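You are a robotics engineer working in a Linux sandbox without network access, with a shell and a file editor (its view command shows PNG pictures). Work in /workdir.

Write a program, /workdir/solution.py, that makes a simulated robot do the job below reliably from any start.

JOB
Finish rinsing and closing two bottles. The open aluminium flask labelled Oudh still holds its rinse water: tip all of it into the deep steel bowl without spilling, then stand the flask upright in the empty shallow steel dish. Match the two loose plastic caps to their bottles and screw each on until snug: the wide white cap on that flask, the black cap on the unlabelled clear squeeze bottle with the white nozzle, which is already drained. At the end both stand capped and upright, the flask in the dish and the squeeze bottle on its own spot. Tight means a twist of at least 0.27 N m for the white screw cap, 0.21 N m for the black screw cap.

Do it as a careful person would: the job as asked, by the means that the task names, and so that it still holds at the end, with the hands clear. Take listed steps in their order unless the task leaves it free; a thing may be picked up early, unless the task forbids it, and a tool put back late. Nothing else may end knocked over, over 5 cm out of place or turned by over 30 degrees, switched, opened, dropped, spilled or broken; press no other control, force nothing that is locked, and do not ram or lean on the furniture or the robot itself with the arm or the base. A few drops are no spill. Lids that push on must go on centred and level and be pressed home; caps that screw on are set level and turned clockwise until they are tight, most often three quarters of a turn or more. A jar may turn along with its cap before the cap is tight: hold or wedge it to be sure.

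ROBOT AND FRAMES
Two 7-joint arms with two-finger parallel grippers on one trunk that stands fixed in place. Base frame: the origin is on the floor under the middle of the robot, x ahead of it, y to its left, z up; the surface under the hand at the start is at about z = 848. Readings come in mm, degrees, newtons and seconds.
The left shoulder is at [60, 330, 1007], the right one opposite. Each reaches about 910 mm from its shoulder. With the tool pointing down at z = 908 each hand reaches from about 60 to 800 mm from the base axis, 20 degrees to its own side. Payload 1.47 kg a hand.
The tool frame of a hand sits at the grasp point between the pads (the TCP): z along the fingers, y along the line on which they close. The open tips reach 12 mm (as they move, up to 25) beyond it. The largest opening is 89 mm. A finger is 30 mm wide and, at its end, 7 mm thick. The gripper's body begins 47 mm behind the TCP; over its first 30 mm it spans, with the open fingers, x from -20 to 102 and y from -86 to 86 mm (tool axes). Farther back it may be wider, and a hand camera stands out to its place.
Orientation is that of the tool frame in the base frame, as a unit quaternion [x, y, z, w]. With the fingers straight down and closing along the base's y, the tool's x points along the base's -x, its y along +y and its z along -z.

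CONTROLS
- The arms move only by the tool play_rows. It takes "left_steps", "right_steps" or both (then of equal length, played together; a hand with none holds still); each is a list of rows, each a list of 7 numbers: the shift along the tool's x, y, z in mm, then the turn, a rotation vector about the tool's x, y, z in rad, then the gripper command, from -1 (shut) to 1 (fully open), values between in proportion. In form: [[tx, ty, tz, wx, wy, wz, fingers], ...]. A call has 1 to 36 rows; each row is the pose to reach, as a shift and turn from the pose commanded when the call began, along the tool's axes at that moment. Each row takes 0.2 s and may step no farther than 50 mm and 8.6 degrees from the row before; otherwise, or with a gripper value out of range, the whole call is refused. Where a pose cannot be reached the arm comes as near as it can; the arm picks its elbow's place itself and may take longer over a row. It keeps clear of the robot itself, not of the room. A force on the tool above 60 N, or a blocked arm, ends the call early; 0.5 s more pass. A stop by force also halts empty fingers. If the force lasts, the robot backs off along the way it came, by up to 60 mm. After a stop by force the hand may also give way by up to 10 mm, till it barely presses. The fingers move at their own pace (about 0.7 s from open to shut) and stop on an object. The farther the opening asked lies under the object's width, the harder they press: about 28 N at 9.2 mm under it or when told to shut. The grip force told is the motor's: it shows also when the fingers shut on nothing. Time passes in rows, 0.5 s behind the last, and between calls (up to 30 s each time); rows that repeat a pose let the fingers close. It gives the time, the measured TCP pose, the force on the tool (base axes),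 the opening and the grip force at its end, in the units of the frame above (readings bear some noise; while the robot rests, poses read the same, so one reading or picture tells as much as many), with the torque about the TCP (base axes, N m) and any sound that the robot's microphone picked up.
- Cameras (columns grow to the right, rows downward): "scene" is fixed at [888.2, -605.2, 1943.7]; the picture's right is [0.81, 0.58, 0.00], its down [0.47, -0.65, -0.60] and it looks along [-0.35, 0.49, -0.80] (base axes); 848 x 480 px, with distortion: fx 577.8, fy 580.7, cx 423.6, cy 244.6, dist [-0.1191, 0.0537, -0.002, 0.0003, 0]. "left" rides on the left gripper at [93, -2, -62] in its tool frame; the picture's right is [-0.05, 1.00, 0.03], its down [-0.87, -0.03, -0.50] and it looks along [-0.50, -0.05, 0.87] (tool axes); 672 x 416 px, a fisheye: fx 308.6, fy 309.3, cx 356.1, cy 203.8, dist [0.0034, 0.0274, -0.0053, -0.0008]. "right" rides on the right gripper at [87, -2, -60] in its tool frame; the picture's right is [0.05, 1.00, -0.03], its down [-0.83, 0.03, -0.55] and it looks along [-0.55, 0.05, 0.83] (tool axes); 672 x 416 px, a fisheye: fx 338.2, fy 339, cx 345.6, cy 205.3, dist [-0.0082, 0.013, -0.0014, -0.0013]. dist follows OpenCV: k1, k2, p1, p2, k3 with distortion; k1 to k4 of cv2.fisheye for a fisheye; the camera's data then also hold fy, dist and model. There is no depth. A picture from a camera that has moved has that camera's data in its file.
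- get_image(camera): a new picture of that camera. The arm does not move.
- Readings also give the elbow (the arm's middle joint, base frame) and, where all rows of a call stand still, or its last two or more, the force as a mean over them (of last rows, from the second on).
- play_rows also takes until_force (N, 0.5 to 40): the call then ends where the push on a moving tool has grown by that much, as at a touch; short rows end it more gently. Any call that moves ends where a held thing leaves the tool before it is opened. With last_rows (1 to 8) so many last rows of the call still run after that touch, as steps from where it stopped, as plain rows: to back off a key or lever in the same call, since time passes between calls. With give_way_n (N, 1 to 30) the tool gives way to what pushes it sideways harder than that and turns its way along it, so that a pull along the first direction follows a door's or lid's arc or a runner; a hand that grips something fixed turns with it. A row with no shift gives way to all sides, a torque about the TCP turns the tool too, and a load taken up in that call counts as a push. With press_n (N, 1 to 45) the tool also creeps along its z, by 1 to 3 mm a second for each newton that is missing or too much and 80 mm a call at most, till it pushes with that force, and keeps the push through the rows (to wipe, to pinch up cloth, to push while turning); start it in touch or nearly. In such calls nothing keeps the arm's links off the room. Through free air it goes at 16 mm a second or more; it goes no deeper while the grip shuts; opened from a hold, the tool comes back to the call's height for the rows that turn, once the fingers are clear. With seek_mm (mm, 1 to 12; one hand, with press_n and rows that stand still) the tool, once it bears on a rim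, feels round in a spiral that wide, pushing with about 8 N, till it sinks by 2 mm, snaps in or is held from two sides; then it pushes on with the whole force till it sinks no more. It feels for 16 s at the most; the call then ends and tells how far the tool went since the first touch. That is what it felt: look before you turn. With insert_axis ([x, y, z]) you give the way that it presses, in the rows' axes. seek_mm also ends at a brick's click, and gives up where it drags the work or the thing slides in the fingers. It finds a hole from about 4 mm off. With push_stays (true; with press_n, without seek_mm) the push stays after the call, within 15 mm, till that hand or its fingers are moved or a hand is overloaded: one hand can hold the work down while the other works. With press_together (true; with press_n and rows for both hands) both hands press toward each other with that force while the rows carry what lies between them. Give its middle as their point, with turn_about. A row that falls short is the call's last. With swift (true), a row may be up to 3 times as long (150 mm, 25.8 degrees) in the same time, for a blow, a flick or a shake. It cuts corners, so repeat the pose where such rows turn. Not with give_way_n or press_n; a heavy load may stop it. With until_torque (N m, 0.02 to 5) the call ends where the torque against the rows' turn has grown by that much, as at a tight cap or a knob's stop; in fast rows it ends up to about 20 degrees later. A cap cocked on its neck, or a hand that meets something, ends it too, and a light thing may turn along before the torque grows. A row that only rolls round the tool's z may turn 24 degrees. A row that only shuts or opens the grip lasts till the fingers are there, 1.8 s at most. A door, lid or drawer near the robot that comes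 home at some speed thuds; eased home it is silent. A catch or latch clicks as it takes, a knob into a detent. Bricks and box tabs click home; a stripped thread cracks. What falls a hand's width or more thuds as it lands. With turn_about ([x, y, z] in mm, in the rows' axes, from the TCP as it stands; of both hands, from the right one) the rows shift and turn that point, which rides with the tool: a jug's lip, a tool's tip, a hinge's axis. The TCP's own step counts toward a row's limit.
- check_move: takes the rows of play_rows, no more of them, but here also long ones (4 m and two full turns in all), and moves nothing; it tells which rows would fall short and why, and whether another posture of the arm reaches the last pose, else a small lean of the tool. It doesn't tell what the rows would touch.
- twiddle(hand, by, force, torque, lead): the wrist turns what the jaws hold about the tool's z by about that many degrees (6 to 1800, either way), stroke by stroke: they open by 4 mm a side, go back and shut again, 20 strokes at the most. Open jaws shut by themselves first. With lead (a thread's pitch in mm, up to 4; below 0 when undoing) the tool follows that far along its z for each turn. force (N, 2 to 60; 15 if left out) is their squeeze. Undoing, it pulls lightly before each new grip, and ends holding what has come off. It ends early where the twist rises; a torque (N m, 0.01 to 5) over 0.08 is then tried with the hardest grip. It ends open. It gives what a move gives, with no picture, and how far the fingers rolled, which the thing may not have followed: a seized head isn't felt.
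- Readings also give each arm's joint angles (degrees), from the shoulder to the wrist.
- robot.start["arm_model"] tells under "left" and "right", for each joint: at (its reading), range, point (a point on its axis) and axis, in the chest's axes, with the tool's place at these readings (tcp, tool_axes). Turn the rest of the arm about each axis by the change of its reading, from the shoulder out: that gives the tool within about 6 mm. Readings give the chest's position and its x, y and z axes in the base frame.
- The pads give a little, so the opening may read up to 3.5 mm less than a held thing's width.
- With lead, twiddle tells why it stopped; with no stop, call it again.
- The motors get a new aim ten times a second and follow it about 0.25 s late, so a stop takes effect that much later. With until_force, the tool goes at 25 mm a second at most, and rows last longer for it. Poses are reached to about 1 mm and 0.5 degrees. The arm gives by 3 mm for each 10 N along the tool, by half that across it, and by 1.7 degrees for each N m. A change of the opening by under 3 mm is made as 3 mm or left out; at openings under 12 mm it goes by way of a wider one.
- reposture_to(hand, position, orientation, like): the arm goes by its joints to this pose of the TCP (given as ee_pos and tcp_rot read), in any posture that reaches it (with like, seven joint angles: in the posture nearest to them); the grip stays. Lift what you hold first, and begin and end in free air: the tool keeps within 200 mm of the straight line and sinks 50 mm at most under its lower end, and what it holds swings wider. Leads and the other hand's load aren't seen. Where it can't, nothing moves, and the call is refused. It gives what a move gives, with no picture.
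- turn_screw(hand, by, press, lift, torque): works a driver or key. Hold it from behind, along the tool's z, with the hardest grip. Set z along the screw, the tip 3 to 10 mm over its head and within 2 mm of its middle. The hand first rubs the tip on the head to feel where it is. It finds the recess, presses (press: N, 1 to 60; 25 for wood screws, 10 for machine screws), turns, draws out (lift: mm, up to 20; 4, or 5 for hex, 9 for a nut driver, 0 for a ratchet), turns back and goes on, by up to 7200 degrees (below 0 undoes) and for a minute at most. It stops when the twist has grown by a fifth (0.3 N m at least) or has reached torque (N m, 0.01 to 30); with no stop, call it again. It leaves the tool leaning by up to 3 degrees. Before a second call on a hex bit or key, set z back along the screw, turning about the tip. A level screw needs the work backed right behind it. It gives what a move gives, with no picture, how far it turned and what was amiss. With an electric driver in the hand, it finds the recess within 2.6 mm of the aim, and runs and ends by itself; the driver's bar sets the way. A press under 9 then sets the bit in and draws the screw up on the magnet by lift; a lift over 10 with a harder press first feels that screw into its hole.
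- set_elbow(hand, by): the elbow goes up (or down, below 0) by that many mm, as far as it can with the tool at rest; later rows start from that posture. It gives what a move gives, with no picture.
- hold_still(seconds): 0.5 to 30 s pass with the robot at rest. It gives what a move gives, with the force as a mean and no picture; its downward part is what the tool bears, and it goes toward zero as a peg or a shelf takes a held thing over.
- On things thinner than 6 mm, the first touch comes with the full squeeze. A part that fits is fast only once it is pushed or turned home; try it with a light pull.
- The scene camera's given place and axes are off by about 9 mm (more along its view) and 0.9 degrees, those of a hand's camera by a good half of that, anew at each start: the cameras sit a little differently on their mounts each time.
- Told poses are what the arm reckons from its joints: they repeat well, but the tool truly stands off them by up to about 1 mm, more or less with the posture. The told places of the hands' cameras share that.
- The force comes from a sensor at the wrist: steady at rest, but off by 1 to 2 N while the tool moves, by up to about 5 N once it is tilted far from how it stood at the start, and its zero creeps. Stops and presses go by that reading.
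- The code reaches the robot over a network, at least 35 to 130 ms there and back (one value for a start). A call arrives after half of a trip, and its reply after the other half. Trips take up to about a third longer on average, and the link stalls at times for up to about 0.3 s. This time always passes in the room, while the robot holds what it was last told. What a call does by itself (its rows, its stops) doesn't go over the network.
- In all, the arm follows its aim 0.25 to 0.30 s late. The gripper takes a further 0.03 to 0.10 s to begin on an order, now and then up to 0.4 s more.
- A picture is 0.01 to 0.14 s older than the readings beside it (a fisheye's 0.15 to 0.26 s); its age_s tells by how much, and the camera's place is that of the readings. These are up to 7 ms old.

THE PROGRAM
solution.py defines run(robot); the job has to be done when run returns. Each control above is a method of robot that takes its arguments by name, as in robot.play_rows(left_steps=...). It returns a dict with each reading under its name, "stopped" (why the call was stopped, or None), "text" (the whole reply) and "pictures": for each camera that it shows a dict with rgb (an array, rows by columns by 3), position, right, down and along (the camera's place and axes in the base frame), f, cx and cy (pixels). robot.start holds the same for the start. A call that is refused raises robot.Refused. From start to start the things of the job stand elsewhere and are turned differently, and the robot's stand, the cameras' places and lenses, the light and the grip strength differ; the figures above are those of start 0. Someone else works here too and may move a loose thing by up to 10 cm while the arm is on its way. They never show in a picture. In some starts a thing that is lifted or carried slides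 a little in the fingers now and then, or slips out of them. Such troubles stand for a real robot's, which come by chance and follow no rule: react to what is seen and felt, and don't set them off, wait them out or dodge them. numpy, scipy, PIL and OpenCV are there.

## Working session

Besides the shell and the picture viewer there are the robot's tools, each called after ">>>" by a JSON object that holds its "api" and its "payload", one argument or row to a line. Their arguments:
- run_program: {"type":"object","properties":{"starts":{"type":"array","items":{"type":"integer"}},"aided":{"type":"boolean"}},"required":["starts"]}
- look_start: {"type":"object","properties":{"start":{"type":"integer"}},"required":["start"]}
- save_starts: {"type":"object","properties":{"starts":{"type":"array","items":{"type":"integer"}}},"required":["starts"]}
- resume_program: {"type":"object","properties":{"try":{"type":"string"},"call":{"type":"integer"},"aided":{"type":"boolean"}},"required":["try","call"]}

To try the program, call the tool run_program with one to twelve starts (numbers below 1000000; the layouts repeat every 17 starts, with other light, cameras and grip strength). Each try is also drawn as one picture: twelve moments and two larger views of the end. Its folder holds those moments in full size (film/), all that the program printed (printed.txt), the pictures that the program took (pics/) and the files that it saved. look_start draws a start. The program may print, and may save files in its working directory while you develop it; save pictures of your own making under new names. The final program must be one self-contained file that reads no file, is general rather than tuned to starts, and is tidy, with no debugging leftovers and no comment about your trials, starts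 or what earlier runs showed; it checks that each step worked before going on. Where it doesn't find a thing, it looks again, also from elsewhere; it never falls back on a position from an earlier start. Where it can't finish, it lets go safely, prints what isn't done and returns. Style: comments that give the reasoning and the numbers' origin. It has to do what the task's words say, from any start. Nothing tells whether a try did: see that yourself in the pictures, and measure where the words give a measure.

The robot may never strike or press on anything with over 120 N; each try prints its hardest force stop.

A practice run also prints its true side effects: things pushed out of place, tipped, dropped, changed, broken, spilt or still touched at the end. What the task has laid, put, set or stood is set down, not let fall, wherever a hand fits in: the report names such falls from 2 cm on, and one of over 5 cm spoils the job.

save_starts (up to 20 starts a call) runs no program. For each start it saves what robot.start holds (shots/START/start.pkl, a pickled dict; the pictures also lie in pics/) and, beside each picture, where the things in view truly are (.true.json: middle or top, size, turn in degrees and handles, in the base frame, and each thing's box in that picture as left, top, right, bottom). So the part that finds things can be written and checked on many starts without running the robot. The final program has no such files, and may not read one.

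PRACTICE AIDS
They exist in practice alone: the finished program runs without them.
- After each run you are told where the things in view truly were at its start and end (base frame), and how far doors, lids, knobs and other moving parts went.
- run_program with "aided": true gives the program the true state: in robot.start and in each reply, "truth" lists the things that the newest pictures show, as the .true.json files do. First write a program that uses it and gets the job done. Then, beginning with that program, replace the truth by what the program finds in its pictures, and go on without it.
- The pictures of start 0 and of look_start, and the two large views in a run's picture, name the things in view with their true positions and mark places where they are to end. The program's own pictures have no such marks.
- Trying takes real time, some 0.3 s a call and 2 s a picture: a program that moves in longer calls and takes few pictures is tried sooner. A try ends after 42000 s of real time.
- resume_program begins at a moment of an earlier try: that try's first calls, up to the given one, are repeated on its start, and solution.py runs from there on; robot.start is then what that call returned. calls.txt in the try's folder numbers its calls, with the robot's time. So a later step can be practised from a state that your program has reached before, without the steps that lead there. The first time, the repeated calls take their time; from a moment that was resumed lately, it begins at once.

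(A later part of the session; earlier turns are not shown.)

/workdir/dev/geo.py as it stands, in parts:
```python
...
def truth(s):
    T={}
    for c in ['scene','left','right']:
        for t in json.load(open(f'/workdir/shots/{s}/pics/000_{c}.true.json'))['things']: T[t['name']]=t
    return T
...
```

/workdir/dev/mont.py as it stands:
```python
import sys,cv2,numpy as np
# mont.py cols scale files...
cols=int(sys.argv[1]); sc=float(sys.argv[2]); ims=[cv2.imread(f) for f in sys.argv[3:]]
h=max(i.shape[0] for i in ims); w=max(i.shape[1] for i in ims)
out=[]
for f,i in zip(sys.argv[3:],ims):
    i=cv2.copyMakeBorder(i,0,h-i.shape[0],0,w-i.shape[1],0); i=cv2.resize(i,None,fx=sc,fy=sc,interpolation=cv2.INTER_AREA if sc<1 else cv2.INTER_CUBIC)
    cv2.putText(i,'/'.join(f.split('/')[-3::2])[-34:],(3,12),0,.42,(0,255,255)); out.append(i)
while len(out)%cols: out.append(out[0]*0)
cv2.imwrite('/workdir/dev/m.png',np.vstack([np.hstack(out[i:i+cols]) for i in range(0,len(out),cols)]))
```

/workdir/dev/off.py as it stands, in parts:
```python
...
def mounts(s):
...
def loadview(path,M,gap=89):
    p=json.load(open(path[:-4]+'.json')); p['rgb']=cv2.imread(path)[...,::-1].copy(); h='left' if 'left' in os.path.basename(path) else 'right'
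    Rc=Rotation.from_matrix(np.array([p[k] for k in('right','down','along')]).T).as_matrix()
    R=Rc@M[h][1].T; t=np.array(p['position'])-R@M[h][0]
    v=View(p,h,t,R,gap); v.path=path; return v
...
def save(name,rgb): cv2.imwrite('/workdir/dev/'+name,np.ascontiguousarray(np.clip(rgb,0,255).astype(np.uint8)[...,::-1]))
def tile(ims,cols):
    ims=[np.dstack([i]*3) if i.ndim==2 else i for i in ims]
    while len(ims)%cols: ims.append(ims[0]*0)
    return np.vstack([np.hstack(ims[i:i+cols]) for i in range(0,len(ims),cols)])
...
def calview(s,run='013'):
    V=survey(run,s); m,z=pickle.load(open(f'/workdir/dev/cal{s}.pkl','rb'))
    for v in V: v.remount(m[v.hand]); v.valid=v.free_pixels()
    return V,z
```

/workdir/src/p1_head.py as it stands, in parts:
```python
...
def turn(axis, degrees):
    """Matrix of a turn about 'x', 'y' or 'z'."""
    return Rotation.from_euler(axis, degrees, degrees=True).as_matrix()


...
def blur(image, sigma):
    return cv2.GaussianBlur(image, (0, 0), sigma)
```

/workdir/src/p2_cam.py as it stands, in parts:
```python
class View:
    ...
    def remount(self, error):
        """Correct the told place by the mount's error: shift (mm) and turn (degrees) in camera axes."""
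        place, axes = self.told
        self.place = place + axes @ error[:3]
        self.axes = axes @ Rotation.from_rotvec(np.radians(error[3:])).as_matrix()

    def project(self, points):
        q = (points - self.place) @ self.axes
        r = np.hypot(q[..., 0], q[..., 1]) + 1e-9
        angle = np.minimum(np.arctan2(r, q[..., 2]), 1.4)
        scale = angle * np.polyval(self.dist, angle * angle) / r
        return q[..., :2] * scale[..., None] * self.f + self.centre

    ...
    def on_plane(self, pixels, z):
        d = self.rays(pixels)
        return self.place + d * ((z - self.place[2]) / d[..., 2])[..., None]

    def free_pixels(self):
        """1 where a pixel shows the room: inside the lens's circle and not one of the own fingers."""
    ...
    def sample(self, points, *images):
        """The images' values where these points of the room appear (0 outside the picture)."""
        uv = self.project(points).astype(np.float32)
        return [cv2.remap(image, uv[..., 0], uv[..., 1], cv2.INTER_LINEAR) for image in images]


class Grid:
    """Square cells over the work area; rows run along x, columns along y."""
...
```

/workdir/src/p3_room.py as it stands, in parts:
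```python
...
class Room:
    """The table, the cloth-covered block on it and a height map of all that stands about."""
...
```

View /workdir/dev/m.png

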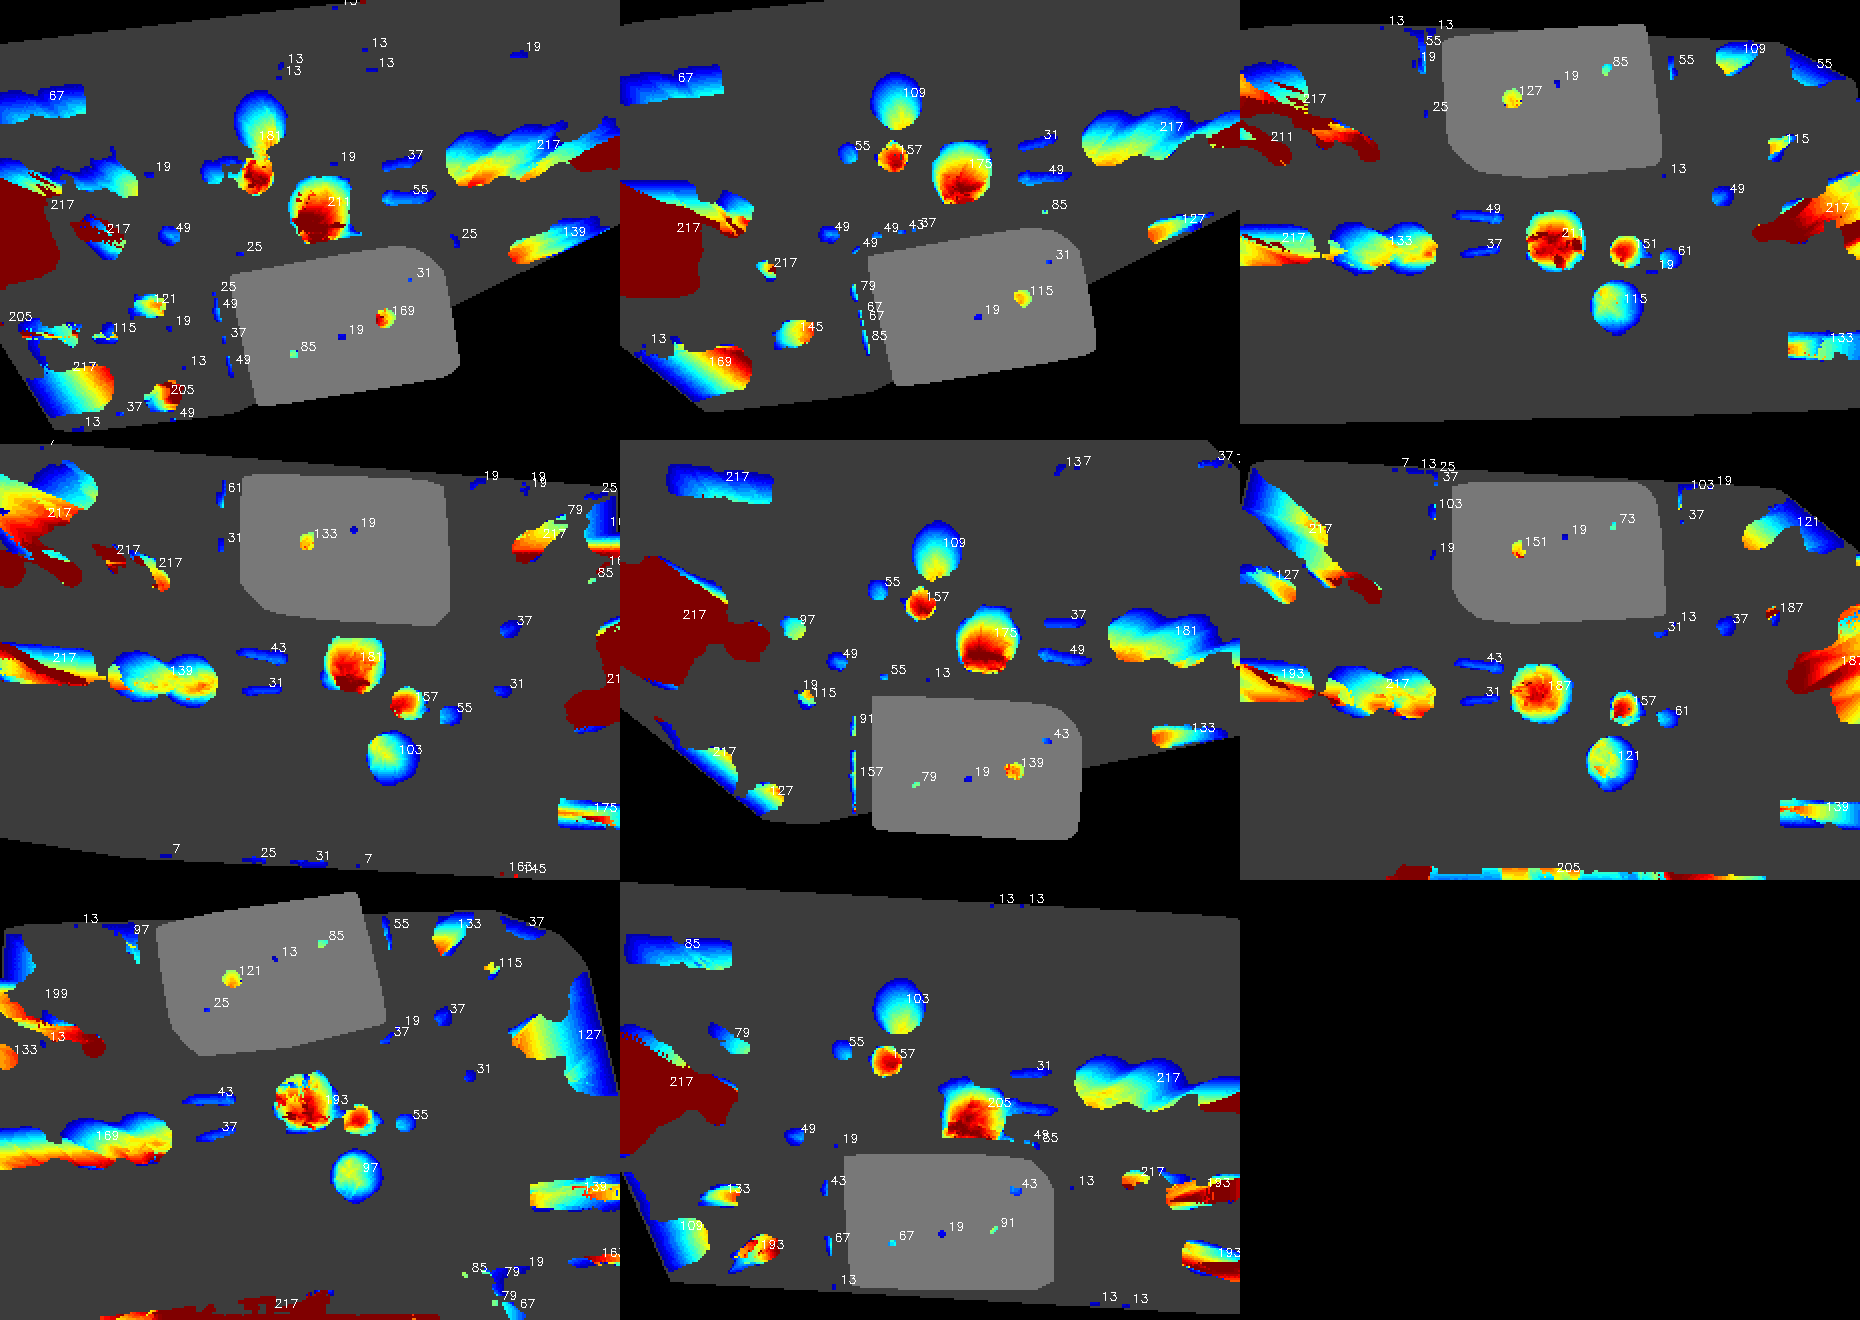

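```bash
cd /workdir; cat >> dev/off.py <<'E'
def truths(s):
    T=geo.truth(s%17); f=T['aluminium flask']; b=T['plain plastic bottle']; zt=f['foot_top_z'][0]; a=np.radians(b['yaw']); 
    P=lambda t,z:np.array([*t['centre'][:2],z],float)
    d=dict(flask=P(f,zt),bowl=P(T['steel wash bowl'],zt),dish=P(T['steel drip dish'],zt),bottle=P(b,zt+130))
    d['black']=d['bottle']+turn('z',b['yaw']-97)@[76,-41,0]; d['white']=d['flask']+turn('z',b['yaw']-97)@[-13,92,0]
    return d
def crop(v,p,size,out=200):
    # virtual pinhole look at p, upright
    d=p-v.place; D=np.linalg.norm(d); d/=D; r=np.cross(d,UP); r/=np.linalg.norm(r); u=np.cross(d,r)
    t=np.linspace(-size/2,size/2,out); P=p+t[None,:,None]*r+t[:,None,None]*u
    uv=v.project(P).astype(np.float32); return cv2.remap(v.rgb,uv[...,0],uv[...,1],cv2.INTER_CUBIC)
E
cat > dev/t.py <<'E'
exec(open('/workdir/dev/off.py').read())
ims=[]
for name,h,size in (('flask',85,130),('bottle',65,115),('bowl',35,160),('dish',8,130),('white',8,70),('black',13,70)):
    for s in (4,3):
        V,z=calview(s); p=truths(s)[name]+UP*h
        vs=[v for v in V if v.sample(p[None,None],v.valid)[0][0,0]>.5]; vs.sort(key=lambda v:np.linalg.norm(v.place-p))
        ims+=[crop(v,p,size,210) for v in vs[:7:2]]
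save('m.png',tile(ims,8))
E
python dev/t.py
```

```text
(no output)
```

View /workdir/dev/m.png

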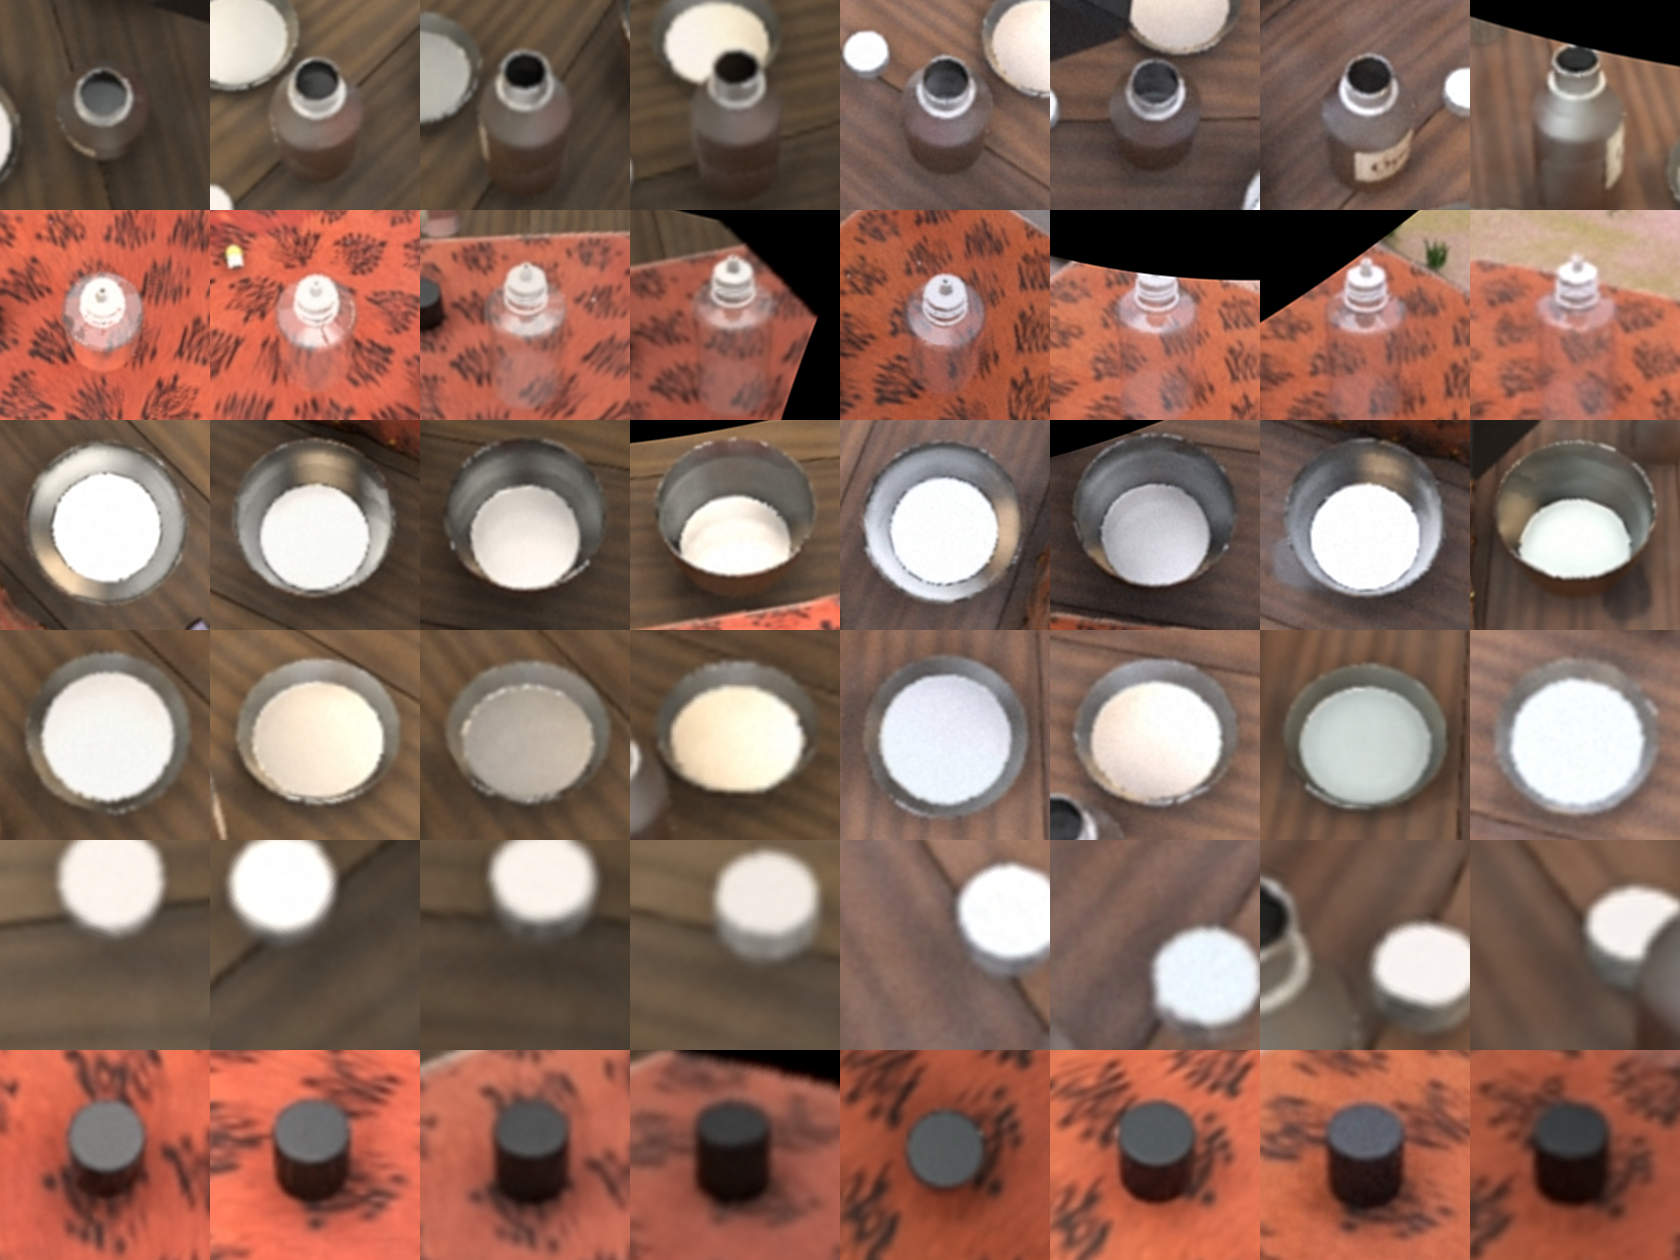

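```bash
cd /workdir; ls runs/006_start3/pics/*.png runs/008_start0/pics/*.png | sed 's/.*start//' | tr '\n' ' '; python dev/mont.py 3 0.9 $(ls runs/006_start3/pics/*.png | grep -v 000_ | head -6) $(ls runs/008_start0/pics/*.png | grep -v 000_| head -6)
```

```text
3/pics/090_right.png 3/pics/093_right.png 3/pics/095_right.png 3/pics/102_left.png 3/pics/105_right.png 3/pics/106_left.png 3/pics/117_right.png 3/pics/118_left.png 3/pics/123_left.png 3/pics/133_left.png 3/pics/142_left.png 3/pics/149_left.png 3/pics/153_left.png 3/pics/154_right.png 0/pics/000_left.png 0/pics/000_right.png 0/pics/000_scene.png 0/pics/009_left.png 0/pics/012_left.png 0/pics/016_left.png 0/pics/029_right.png 0/pics/033_left.png 0/pics/034_right.png 0/pics/036_left.png 0/pics/037_right.png 0/pics/043_right.png 0/pics/050_right.png 0/pics/055_right.png 0/pics/060_right.png 0/pics/064_right.png 0/pics/069_right.png 0/pics/073_right.png 0/pics/078_right.png 0/pics/082_right.png 0/pics/087_right.png 0/pics/088_left.png 0/pics/091_right.png 
```

View /workdir/dev/m.png

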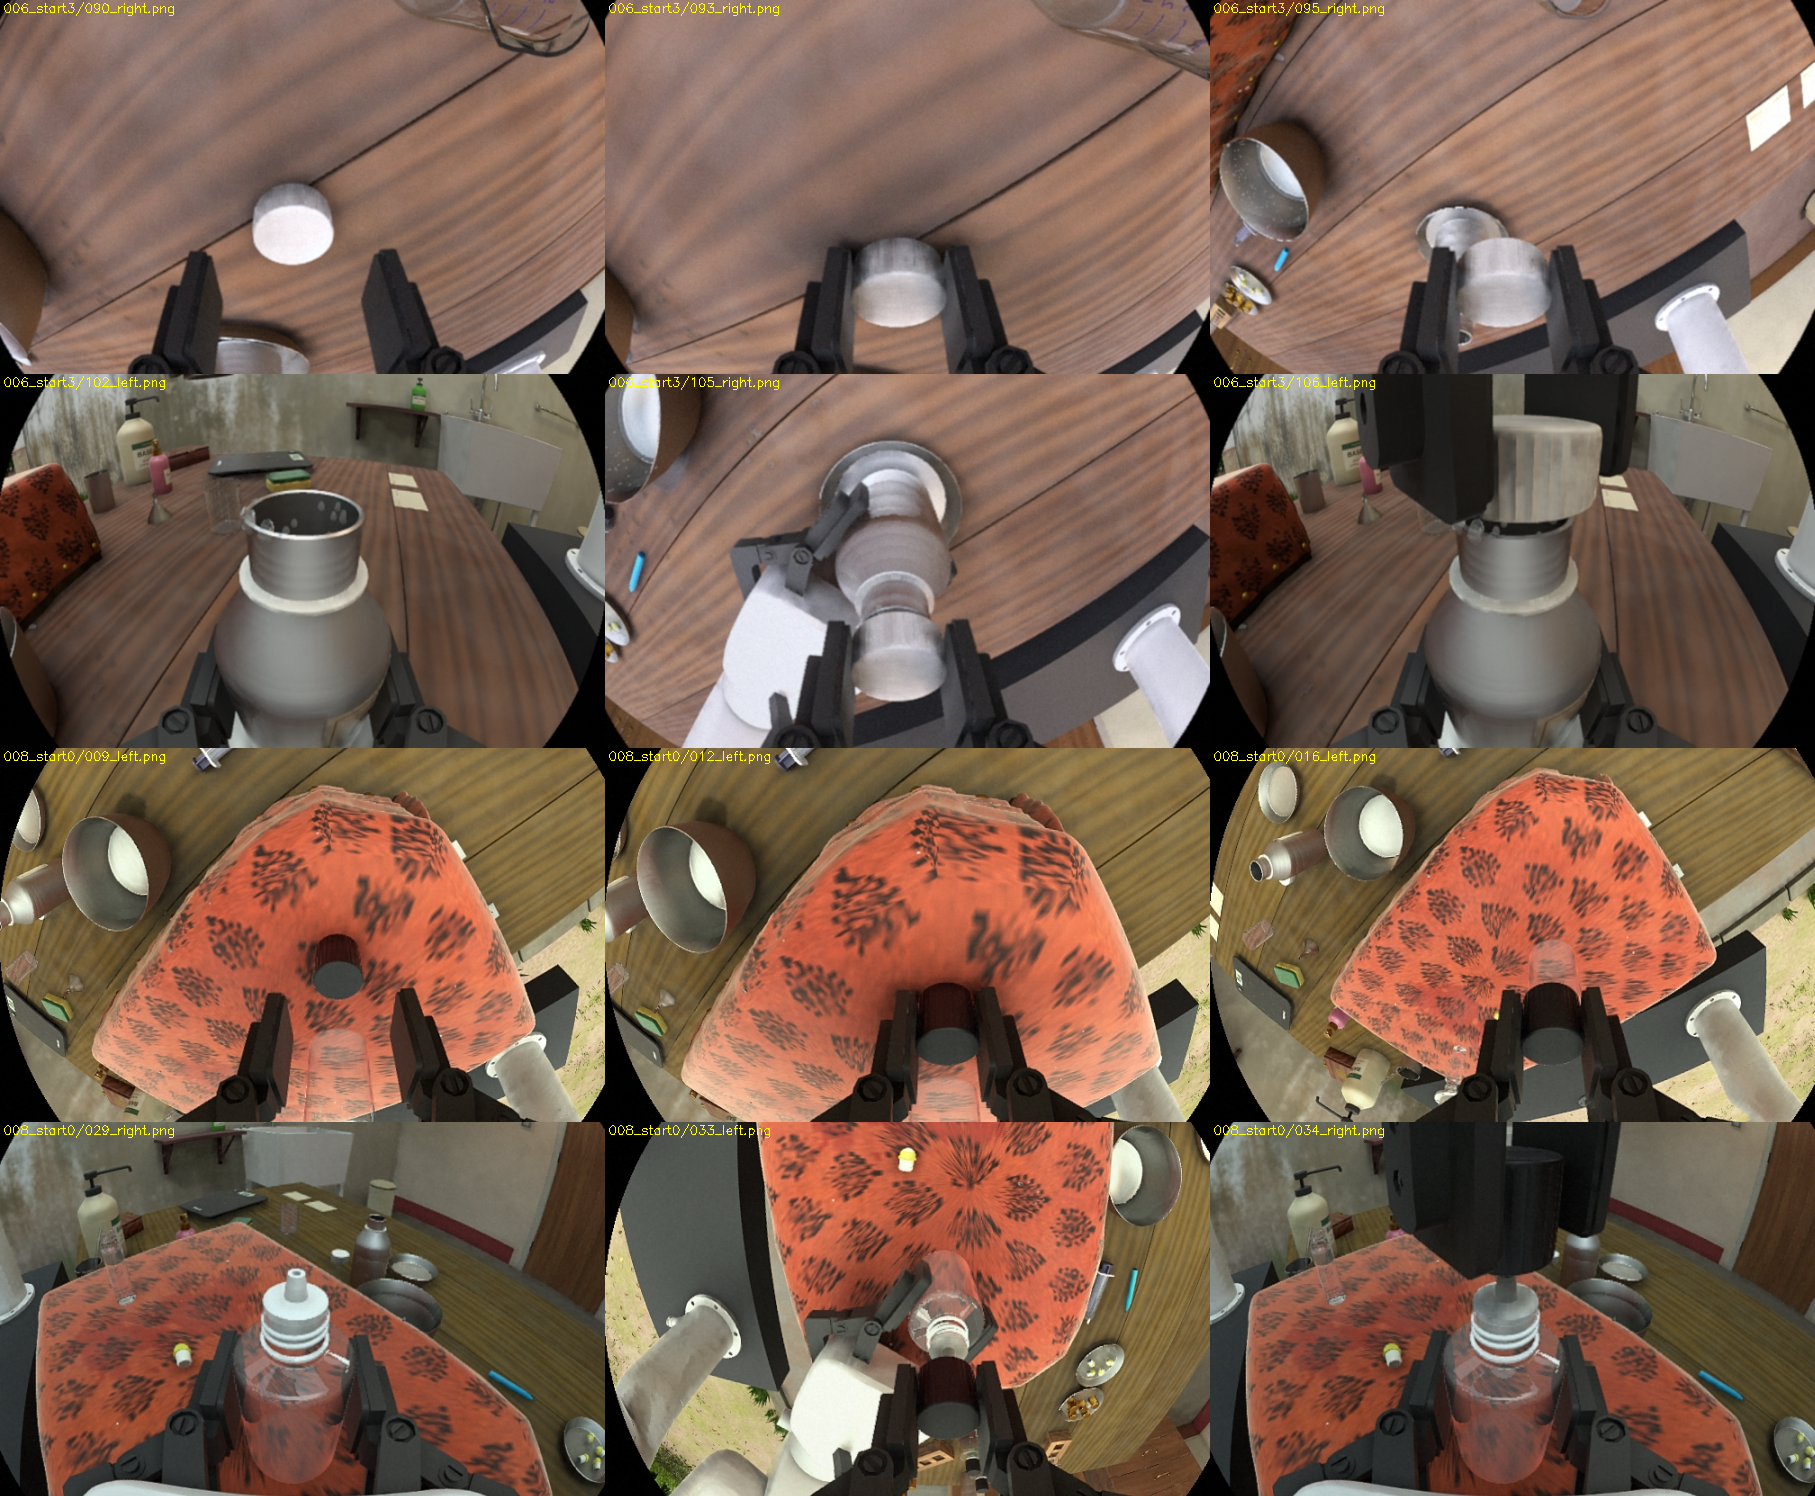

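```bash
cd /workdir; cat > src/p4_find.py <<'E'

def arc(radius, height, part, channel, sign=1, count=12):
    """Points of a level circle's edge; angles count from the side that faces the camera."""
    low, high = {"all": (0, 360), "near": (-80, 80), "far": (100, 260)}[part]
    a = np.radians(low + (high - low) * (np.arange(count) + 0.5) / count)
    return [(radius * c, radius * s, height, -s, c, 0, channel, sign) for c, s in zip(np.cos(a), np.sin(a))]


def flanks(radius, low, high, channel, sign=1, count=3):
    """Points of an upright cylinder's two outlines."""
    return [(0, side * radius, h, 0, 0, 1, channel, sign) for side in (-1, 1) for h in np.linspace(low, high, count)]


BRIGHT, PALE, RED = range(3)

# The edges of each thing, in mm from the middle of its foot, and the channel that is higher (1) or lower (-1) inside.
EDGES = {
    "flask": arc(13.5, 123, "all", BRIGHT, -1, 20) + arc(18, 104, "near", BRIGHT, 1, 10) + flanks(29, 40, 75, RED, -1),
    "bottle": arc(10, 95, "far", PALE) + flanks(10.5, 80, 93, PALE, 1, 4) + arc(11, 78, "near", PALE, 1, 6),
    "white cap": arc(17, 16, "all", PALE, 1, 24),
    "black cap": arc(13, 26, "far", RED, -1) + flanks(13, 4, 22, RED, -1) + arc(13, 0, "near", RED, -1, 8)
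    + arc(13, 26, "near", BRIGHT, 1, 8),
    "bowl": arc(39, 4, "far", BRIGHT, 1, 16) + arc(57, 65, "all", RED, -1, 32),
    "dish": arc(40, 4, "all", BRIGHT, 1, 24) + arc(50, 17, "all", RED, -1, 24),
}
EDGES = {name: np.array(rows, float) for name, rows in EDGES.items()}


def channels(view):
    """Brightness, paleness (blue, which wood and cloth lack) and redness, each scaled so that 1 is a clear step."""
    if not hasattr(view, "channels"):
        level = np.log(blur(view.rgb, 0.7) + 12)
        red = level[..., 0] - (level[..., 1] + level[..., 2]) / 2
        view.channels = np.dstack([level.mean(2) / 0.35, level[..., 2] / 0.5, red / 0.16, view.valid]).astype(np.float32)
    return view.channels


def contrast(view, edges, feet, width):
    """For a thing at each of these feet: how clearly the view shows each edge point (-1 to 1), and whether it can."""
    toward = (view.place - feet) * (1, 1, 0)
    toward /= np.linalg.norm(toward, axis=1, keepdims=True)
    frame = np.stack([toward, np.cross(UP, toward), np.broadcast_to(UP, toward.shape)], 1)
    points = feet[:, None] + edges[:, :3] @ frame
    sight = points - view.place
    across = np.cross(edges[:, 3:6] @ frame, sight)
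    outward = (edges[:, :3] * (1, 1, 0)) @ frame
    # Never closer to the edge than 1.3 pixels, which is the lens's blur.
    reach = np.maximum(width, 1.3 * np.linalg.norm(sight, axis=2) / view.f[0])
    across *= (np.sign((across * outward).sum(2)) * reach / np.linalg.norm(across, axis=2))[..., None]
    inner, outer = (view.sample(points + side * across, channels(view))[0] for side in (-1, 1))
    step = (inner - outer)[:, np.arange(len(edges)), edges[:, 6].astype(int)] * edges[:, 7]
    seen = np.minimum(inner[..., 3], outer[..., 3]) > 0.99
    return np.tanh(step) * seen, seen


def evidence(views, edges, feet, width):
    """Mean clearness of a thing's edges over the views; what is mostly out of sight gets little."""
    parts = [contrast(view, edges, feet, width) for view in views]
    seen = sum(s.mean(1) for _, s in parts)
    return sum(c.mean(1) for c, _ in parts) / np.maximum(seen, min(0.7 * len(views), 4))


def refine(views, edges, foot):
    """The foot near this one at which the edges fit best, and the evidence there."""
    for step, width in ((1.5, 2.0), (0.5, 1.0), (0.2, 0.8)):
        offsets = np.array(list(itertools.product(range(-4, 5), range(-4, 5), [0]))) * step
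        scores = evidence(views, edges, foot + offsets, width)
        weights = np.exp((scores - scores.max()) / 0.01)
        foot = foot + weights @ offsets / weights.sum()
    return foot, evidence(views, edges, foot[None], 2.0)[0]


def search(views, name, feet, count=4):
    """The likeliest places of a thing among these feet, as (foot, evidence), the best first."""
    scores = np.concatenate([evidence(views, EDGES[name], part, 3.0) for part in np.array_split(feet, 1 + len(feet) // 4000)])
    found = []
    for _ in range(count):
        foot = feet[scores.argmax()]
        found.append(refine(views, EDGES[name], foot))
        scores[np.linalg.norm(feet - foot, axis=1) < 30] = -1
    return sorted(found, key=lambda f: -f[1])

E
cat >> dev/off.py <<'E'
def room(s):
    V,z=calview(s); f=f'/workdir/dev/room{s}.pkl'
    if not os.path.exists(f):
        R=Room(V,z); d=dict(R.__dict__); d.pop('grid'); pickle.dump(d,open(f,'wb'))
    R=Room.__new__(Room); R.__dict__=pickle.load(open(f,'rb')); R.grid=Grid(4); return V,R
E
cat > dev/t.py <<'E'
exec(open('/workdir/dev/off.py').read())
for s in [0,1,2,3,4,7,11,13]:
    V,R=room(s); T=truths(s); t=time.process_time(); P=R.grid.at(R.ground); out=[]; F={}
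    ontable=ndimage.binary_dilation(R.rises>0,iterations=2)&~R.block&(np.abs(P[...,1])<450)
    for name,k in (('flask','flask'),('bowl','bowl'),('dish','dish'),('white cap','white'),('bottle','bottle'),('black cap','black')):
        f=search(V,name,P[R.block if k in('bottle','black') else ontable],3); F[name]=f[0][0]
        out.append('%s %s %.2f/%.2f'%(k,(f[0][0]-T[k])[:2].round(1),f[0][1],f[1][1]))
    print(s,*out,'%.0fs'%(time.process_time()-t),sep=' | '); pickle.dump(F,open(f'dev/found{s}.pkl','wb'))
E
python dev/t.py
```

```text
0 | flask [0.6 0.6] 0.74/0.18 | bowl [1.4 1.5] 0.56/0.28 | dish [-1.   0.8] 0.72/0.63 | white [21.9  0.6] 0.85/0.51 | bottle [0.3 0.9] 0.70/0.16 | black [-2.   1.3] 0.58/0.28 | 4s
1 | flask [ 2.1 -0.3] 0.59/0.16 | bowl [1.5 0. ] 0.51/0.25 | dish [0.7 0. ] 0.66/0.56 | white [23.1 -0.7] 0.84/0.50 | bottle [ 1.2 -0.3] 0.70/0.15 | black [0.5 1.6] 0.57/0.24 | 4s
2 | flask [0.  0.6] 0.64/0.22 | bowl [1.5 1.3] 0.45/0.31 | dish [0.1 1.7] 0.72/0.62 | white [-20.8   3.6] 0.78/0.46 | bottle [-0.1 -0.6] 0.60/0.16 | black [ 0.  -1.5] 0.60/0.25 | 4s
3 | flask [-1.7  0.6] 0.54/0.17 | bowl [ 1.1 -0.7] 0.54/0.29 | dish [-0.6  2. ] 0.68/0.58 | white [-23.    6.2] 0.64/0.43 | bottle [-1.  -1.3] 0.54/0.15 | black [-0.6 -1.4] 0.62/0.23 | 4s
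4 | flask [ 0.9 -0.7] 0.62/0.14 | bowl [ 2.  -1.9] 0.45/0.26 | dish [ 0.5 -1.6] 0.63/0.54 | white [21.7 -6.7] 0.83/0.40 | bottle [ 0.2 -1.5] 0.68/0.17 | black [-0.1 -0.7] 0.59/0.28 | 4s
7 | flask [-0.6 -0.7] 0.60/0.25 | bowl [ 1.5 -1.2] 0.40/0.30 | dish [ 0.6 -0.3] 0.65/0.56 | white [-21.7   3.3] 0.77/0.45 | bottle [-0.2 -1.3] 0.63/0.14 | black [-0.  -0.8] 0.58/0.25 | 4s
11 | flask [-0.1 -0. ] 0.68/0.19 | bowl [2.1 1.6] 0.45/0.28 | dish [0.3 0.3] 0.68/0.60 | white [-22.    0.5] 0.81/0.47 | bottle [0.5 0.7] 0.51/0.14 | black [ 1.9 -0.5] 0.60/0.24 | 5s
13 | flask [0.4 1.6] 0.62/0.17 | bowl [2.1 2.1] 0.48/0.25 | dish [-0.5  1.9] 0.65/0.61 | white [21.8 -2.6] 0.77/0.45 | bottle [1.2 1.1] 0.72/0.12 | black [0.5 2.2] 0.71/0.33 | 4s
```

```bash
cd /workdir; cat > dev/t.py <<'E'
exec(open('/workdir/dev/off.py').read())
D=[(room(s)[0],pickle.load(open(f'dev/found{s}.pkl','rb'))) for s in [0,1,2,3,4,7,11,13]]
def scan(name,r,h,part,ch,sg,dr=3,dh=6):
    rs=np.arange(r-dr,r+dr+.1,.5); hs=np.arange(h-dh,h+dh+.1,1.)
    S=np.zeros((len(rs),len(hs)))
    for i,rr in enumerate(rs):
        E=np.array(arc(rr,0,part,ch,sg,16))
        for V,F in D:
            vs=sorted(V,key=lambda v:np.linalg.norm(v.place-F[name]))[:7]
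            S[i]+=evidence(vs,E,F[name]+hs[:,None]*UP,.5)/len(D)
    i,j=np.unravel_index(S.argmax(),S.shape); print(name,part,ch,sg,'r',rs[i],'h',hs[j],'%.2f'%S.max(),'| along h:',S[i].round(2)[::2])
scan('flask',13.5,123,'all',BRIGHT,-1); scan('flask',18,104,'near',BRIGHT,1); scan('flask',29,78,'all',RED,-1)
scan('bottle',10,95,'far',PALE,1); scan('bottle',11,78,'near',PALE,1); scan('bottle',22,70,'all',PALE,1)
scan('white cap',17,16,'all',PALE,1); scan('white cap',17,0,'near',RED,-1)
scan('black cap',13,26,'far',RED,-1); scan('black cap',13,0,'near',RED,-1); scan('black cap',13,26,'near',BRIGHT,1); scan('black cap',13,0,'near',BRIGHT,-1); scan('black cap',13,26,'near',RED,-1)
scan('bowl',39,4,'far',BRIGHT,1); scan('bowl',57,65,'far',RED,-1); scan('bowl',57,65,'near',RED,-1); scan('bowl',57,65,'near',BRIGHT,1)
scan('dish',40,4,'all',BRIGHT,1); scan('dish',50,17,'all',RED,-1)
E
python dev/t.py; cat > dev/t.py <<'E'
exec(open('/workdir/dev/off.py').read())
ims=[]
for path,s,foot,name in (('runs/006_start3/pics/102_left.png',3,[425,-167,728.],'flask'),('runs/008_start0/pics/029_right.png',0,[421,-153,848.5],'bottle')):
    v=loadview(path,mounts(s),50); m,z=pickle.load(open(f'dev/cal{s}.pkl','rb')); v.remount(m[v.hand]); v.valid=v.free_pixels()
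    f,e=refine([v],EDGES[name],np.array(foot)); print(f,e,v.place-f)
    im=cv2.resize(v.rgb*(.6+.4*v.valid[...,None])*1.3,None,fx=3,fy=3,interpolation=cv2.INTER_CUBIC)
    t=(v.place-f)*(1,1,0); t/=np.linalg.norm(t); fr=np.array([t,np.cross(UP,t),UP])
    for u in v.project(f+EDGES[name][:,:3]@fr): cv2.circle(im,tuple((u*3+1).astype(int)),2,(0,255,0),-1)
    ims.append(im[300:1200,600:1500])
save('m.png',tile(ims,2))
E
python dev/t.py
```

```text
flask all 0 -1 r 12.0 h 122.0 0.85 | along h: [0.6  0.75 0.84 0.83 0.74 0.55 0.35]
flask near 0 1 r 17.0 h 104.0 0.80 | along h: [0.57 0.68 0.77 0.8  0.77 0.67 0.5 ]
flask all 2 -1 r 28.5 h 80.0 0.25 | along h: [0.2  0.21 0.23 0.25 0.25 0.25 0.24]
bottle far 1 1 r 10.0 h 95.0 0.77 | along h: [0.22 0.41 0.66 0.77 0.65 0.34 0.12]
bottle near 1 1 r 12.0 h 79.0 0.44 | along h: [-0.    0.03  0.16  0.41  0.36  0.06  0.11]
bottle all 1 1 r 21.5 h 72.0 0.50 | along h: [0.23 0.31 0.4  0.47 0.5  0.45 0.34]
white cap all 1 1 r 17.5 h 15.0 0.89 | along h: [0.8  0.86 0.89 0.89 0.87 0.81 0.72]
white cap near 2 -1 r 17.5 h 2.0 0.67 | along h: [0.51 0.57 0.63 0.66 0.67 0.66 0.64]
black cap far 2 -1 r 12.5 h 26.0 0.96 | along h: [0.66 0.82 0.92 0.96 0.93 0.85 0.66]
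black cap near 2 -1 r 10.0 h 5.0 0.45 | along h: [0.18 0.11 0.09 0.2  0.37 0.45 0.43]
black cap near 0 1 r 10.0 h 22.0 0.74 | along h: [0.67 0.74 0.7  0.55 0.32 0.14 0.06]
black cap near 0 -1 r 12.5 h 2.0 0.76 | along h: [0.47 0.56 0.65 0.73 0.76 0.71 0.57]
black cap near 2 -1 r 12.0 h 25.0 0.94 | along h: [0.75 0.89 0.94 0.93 0.85 0.71 0.58]
bowl far 0 1 r 42.0 h 9.0 0.83 | along h: [0.32 0.45 0.58 0.7  0.79 0.83 0.82]
bowl far 2 -1 r 57.5 h 66.0 0.54 | along h: [0.34 0.41 0.48 0.53 0.54 0.5  0.42]
bowl near 2 -1 r 57.5 h 60.0 0.56 | along h: [0.56 0.55 0.54 0.51 0.48 0.44 0.41]
bowl near 0 1 r 57.0 h 59.0 0.75 | along h: [0.75 0.74 0.71 0.67 0.62 0.56 0.5 ]
dish all 0 1 r 41.0 h 3.0 0.83 | along h: [0.75 0.8  0.83 0.83 0.81 0.75 0.66]
dish all 2 -1 r 50.5 h 16.0 0.64 | along h: [0.56 0.61 0.63 0.63 0.6  0.55 0.48]
[ 417.97 -162.49  728.  ] 0.29606723050290606 [ -6.37  54.08 145.4 ]
[ 420.72 -153.41  848.5 ] 0.7545416897632672 [-36.11 -63.57 146.27]
```

View /workdir/dev/m.png

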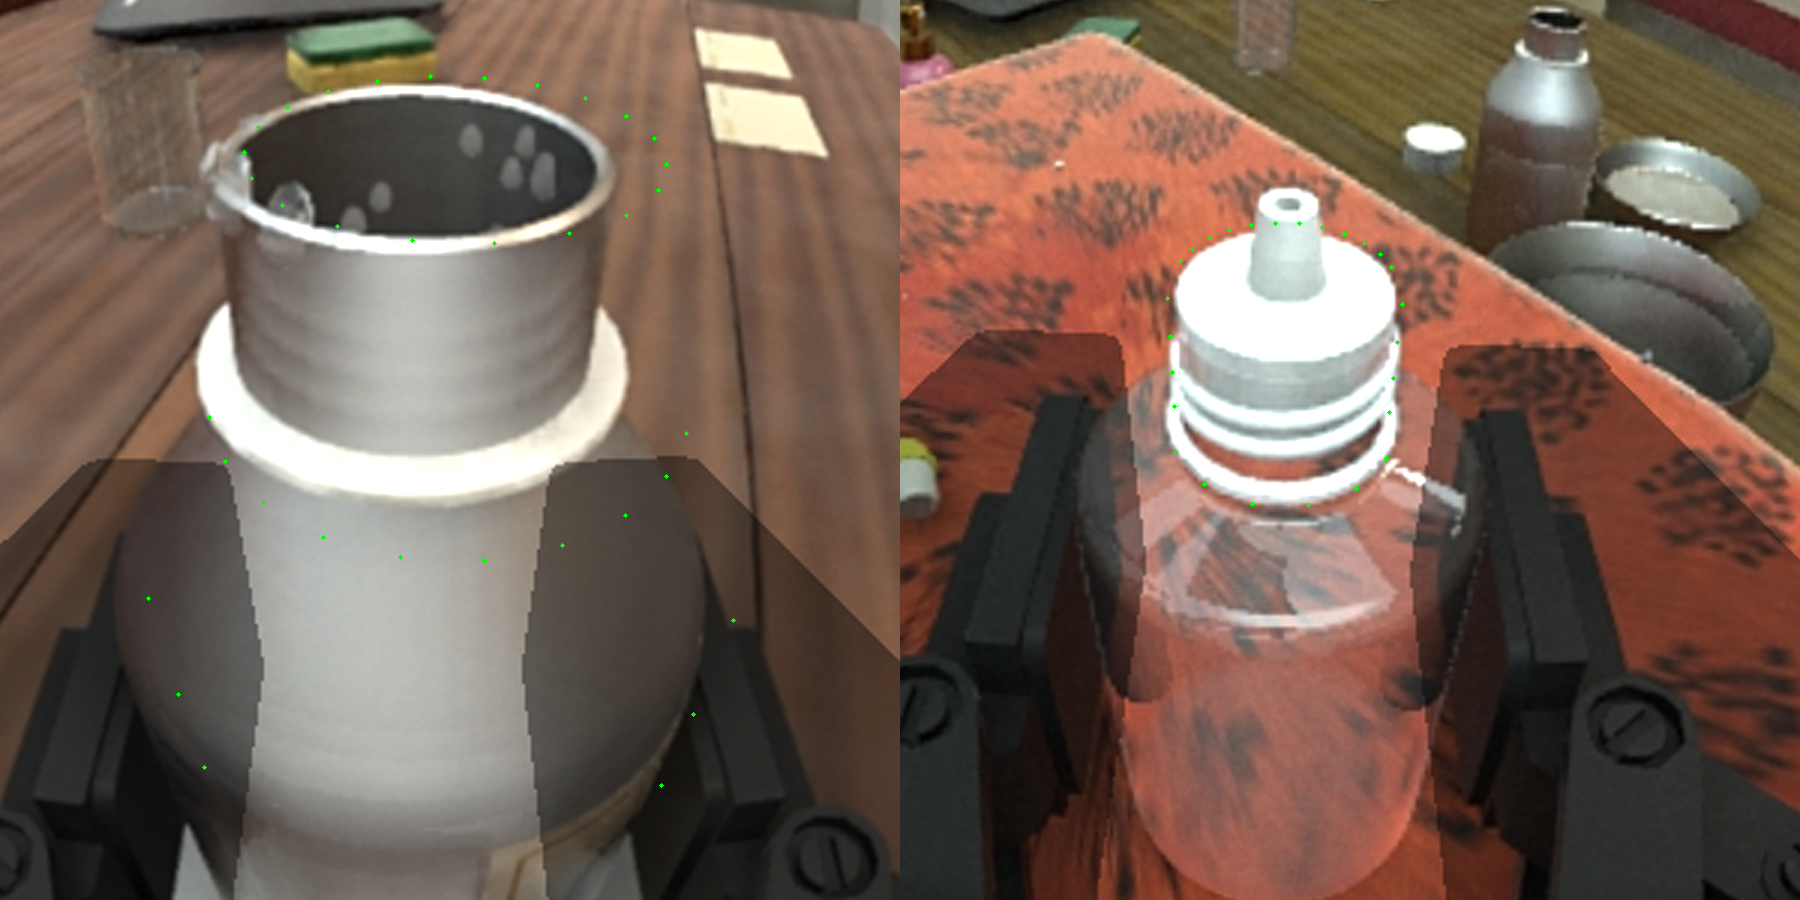

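```bash
cd /workdir; cat > dev/t.py <<'E'
exec(open('/workdir/dev/off.py').read())
def load(path,s,gap):
    v=loadview(path,mounts(s),gap); m,z=pickle.load(open(f'dev/cal{s}.pkl','rb')); v.remount(m[v.hand]); v.valid=v.free_pixels(); return v
def circ(v,px,h):
    P=v.on_plane((np.array(px,float)+[600,300]-1)/3,h)[:,:2]; A=np.c_[2*P,np.ones(len(P))]; c=np.linalg.lstsq(A,(P**2).sum(1),rcond=None)[0]
    return c[:2],np.sqrt(c[2]+c[:2]@c[:2]),np.abs(np.linalg.norm(P-c[:2],axis=1)-np.sqrt(c[2]+c[:2]@c[:2])).max()
v=load('runs/006_start3/pics/102_left.png',3,56); print(v.tool[0],v.tool[0]+v.tool[1][:,2]*8)
for h in (849,850,851,852):
    print('lip in',h,circ(v,[(417,97),(595,170),(420,238),(243,165),(300,112),(540,116),(540,218),(310,222)],h))
for h in (830,832,834,836):
    print('collar',h,circ(v,[(198,368),(628,362),(412,497),(260,455),(565,455),(215,320),(610,315)],h))
v=load('runs/008_start0/pics/029_right.png',0,44); print(v.tool[0],v.tool[0]+v.tool[1][:,2]*8)
for h in (942,943,944,945):
    print('top',h,circ(v,[(276,295),(495,298),(385,360),(330,241),(440,243),(310,342),(465,342)],h))
for h in (950,951,952,953):
    print('tip',h,circ(v,[(358,205),(418,205),(388,188),(388,222)],h))
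for h in (926,928,930,932):
    print('ring',h,circ(v,[(268,415),(496,420),(383,504),(305,477),(462,480)],h))
E
python dev/t.py; grep -h truth runs/006_start3/printed.txt | head -4 | cut -c1-200; grep -h "truth" runs/008_start0/printed.txt | head -8 | cut -c1-160
```

```text
[ 422.57 -159.25  781.43] [ 423.95 -167.1   780.85]
lip in 849 (array([ 420.84, -164.82]), np.float64(11.918157747674902), np.float64(0.3410361464686922))
lip in 850 (array([ 420.46, -162.5 ]), np.float64(11.429800495258716), np.float64(0.32706188314990214))
lip in 851 (array([ 420.09, -160.19]), np.float64(10.94144324281492), np.float64(0.3130876197984076))
lip in 852 (array([ 419.71, -157.88]), np.float64(10.453085990399503), np.float64(0.2991133564800368))
collar 830 (array([ 421.87, -169.54]), np.float64(17.80009453859607), np.float64(0.22851319124603364))
collar 832 (array([ 421.39, -166.73]), np.float64(16.979900398486397), np.float64(0.2179837426431206))
collar 834 (array([ 420.92, -163.91]), np.float64(16.159706258382645), np.float64(0.20745429404183113))
collar 836 (array([ 420.45, -161.09]), np.float64(15.339512118277234), np.float64(0.19692484543759292))
[ 416.8  -160.04  902.52] [ 420.79 -153.13  901.95]
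top 942 (array([ 421.14, -152.69]), np.float64(9.750832181488061), np.float64(0.0963840085945673))
top 943 (array([ 420.45, -153.91]), np.float64(9.566057969458463), np.float64(0.0945575717502134))
top 944 (array([ 419.76, -155.13]), np.float64(9.381283757455101), np.float64(0.09273113493128982))
top 945 (array([ 419.06, -156.35]), np.float64(9.196509545416262), np.float64(0.09090469807635415))
tip 950 (array([ 421.97, -151.22]), np.float64(2.7426396429290785), np.float64(0.14568174871312678))
tip 951 (array([ 421.13, -152.68]), np.float64(2.6813811847150335), np.float64(0.14242786176175137))
tip 952 (array([ 420.3 , -154.15]), np.float64(2.6201227265106857), np.float64(0.13917397482704885))
tip 953 (array([ 419.47, -155.62]), np.float64(2.558864268339479), np.float64(0.135920087927917))
ring 926 (array([ 421.54, -152.08]), np.float64(11.39083187905834), np.float64(0.2780614332696789))
ring 928 (array([ 420.47, -153.96]), np.float64(11.059566337845785), np.float64(0.26997491491206205))
ring 930 (array([ 419.39, -155.85]), np.float64(10.72830079660877), np.float64(0.2618883965288443))
ring 932 (array([ 418.32, -157.74]), np.float64(10.39703525539814), np.float64(0.25380187816921485))
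   truth {'name': 'white screw cap', 'centre': [508.0, -282.0, 903.0], 'size': [34.0, 34.0, 16.0], 'yaw': -94.0, 'tilt': 0, 'foot_top_z': [895.0, 911.0]}
   truth {'name': 'white screw cap', 'centre': [425.0, -166.0, 849.0], 'size': [34.0, 34.0, 16.0], 'yaw': -94.0, 'tilt': 0, 'foot_top_z': [841.0, 857.0]}
   truth {'name': 'white screw cap', 'centre': [426.0, -166.0, 848.0], 'size': [34.0, 34.0, 16.0], 'yaw': -174.0, 'tilt': 0, 'foot_top_z': [840.0, 856.0]}
   truth {'name': 'white screw cap', 'centre': [426.0, -166.0, 847.0], 'size': [34.0, 34.0, 16.0], 'yaw': 106.0, 'tilt': 0, 'foot_top_z': [839.0, 855.0]}
   truth {'name': 'black screw cap', 'centre': [482.0, -180.0, 992.0], 'size': [26.0, 26.0, 26.0], 'yaw': 97.0, 'tilt': 0, 'foot_top_z': [979.0, 1006.0]}
   truth {'name': 'black screw cap', 'centre': [555.0, -429.0, 813.0], 'size': [26.0, 26.0, 26.0], 'yaw': 100.0, 'tilt': 0, 'foot_top_z': [800.0, 826.0]}
   truth {'name': 'black screw cap', 'centre': [536.0, -522.0, 813.0], 'size': [26.0, 26.0, 26.0], 'yaw': 98.0, 'tilt': 0, 'foot_top_z': [800.0, 826.0]}
   truth {'name': 'black screw cap', 'centre': [420.0, -154.0, 957.0], 'size': [26.0, 26.0, 26.0], 'yaw': -135.0, 'tilt': 0, 'foot_top_z': [944.0, 970.0]}
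   truth {'name': 'black screw cap', 'centre': [555.0, -429.0, 813.0], 'size': [26.0, 26.0, 26.0], 'yaw': 100.0, 'tilt': 0, 'foot_top_z': [800.0, 826.0]}
   truth {'name': 'black screw cap', 'centre': [536.0, -522.0, 813.0], 'size': [26.0, 26.0, 26.0], 'yaw': 98.0, 'tilt': 0, 'foot_top_z': [800.0, 826.0]}
   truth {'name': 'black screw cap', 'centre': [421.0, -154.0, 954.0], 'size': [26.0, 26.0, 26.0], 'yaw': 145.0, 'tilt': 1, 'foot_top_z': [941.0, 967.0]}
   truth {'name': 'black screw cap', 'centre': [555.0, -429.0, 813.0], 'size': [26.0, 26.0, 26.0], 'yaw': 100.0, 'tilt': 0, 'foot_top_z': [800.0, 826.0]}
```

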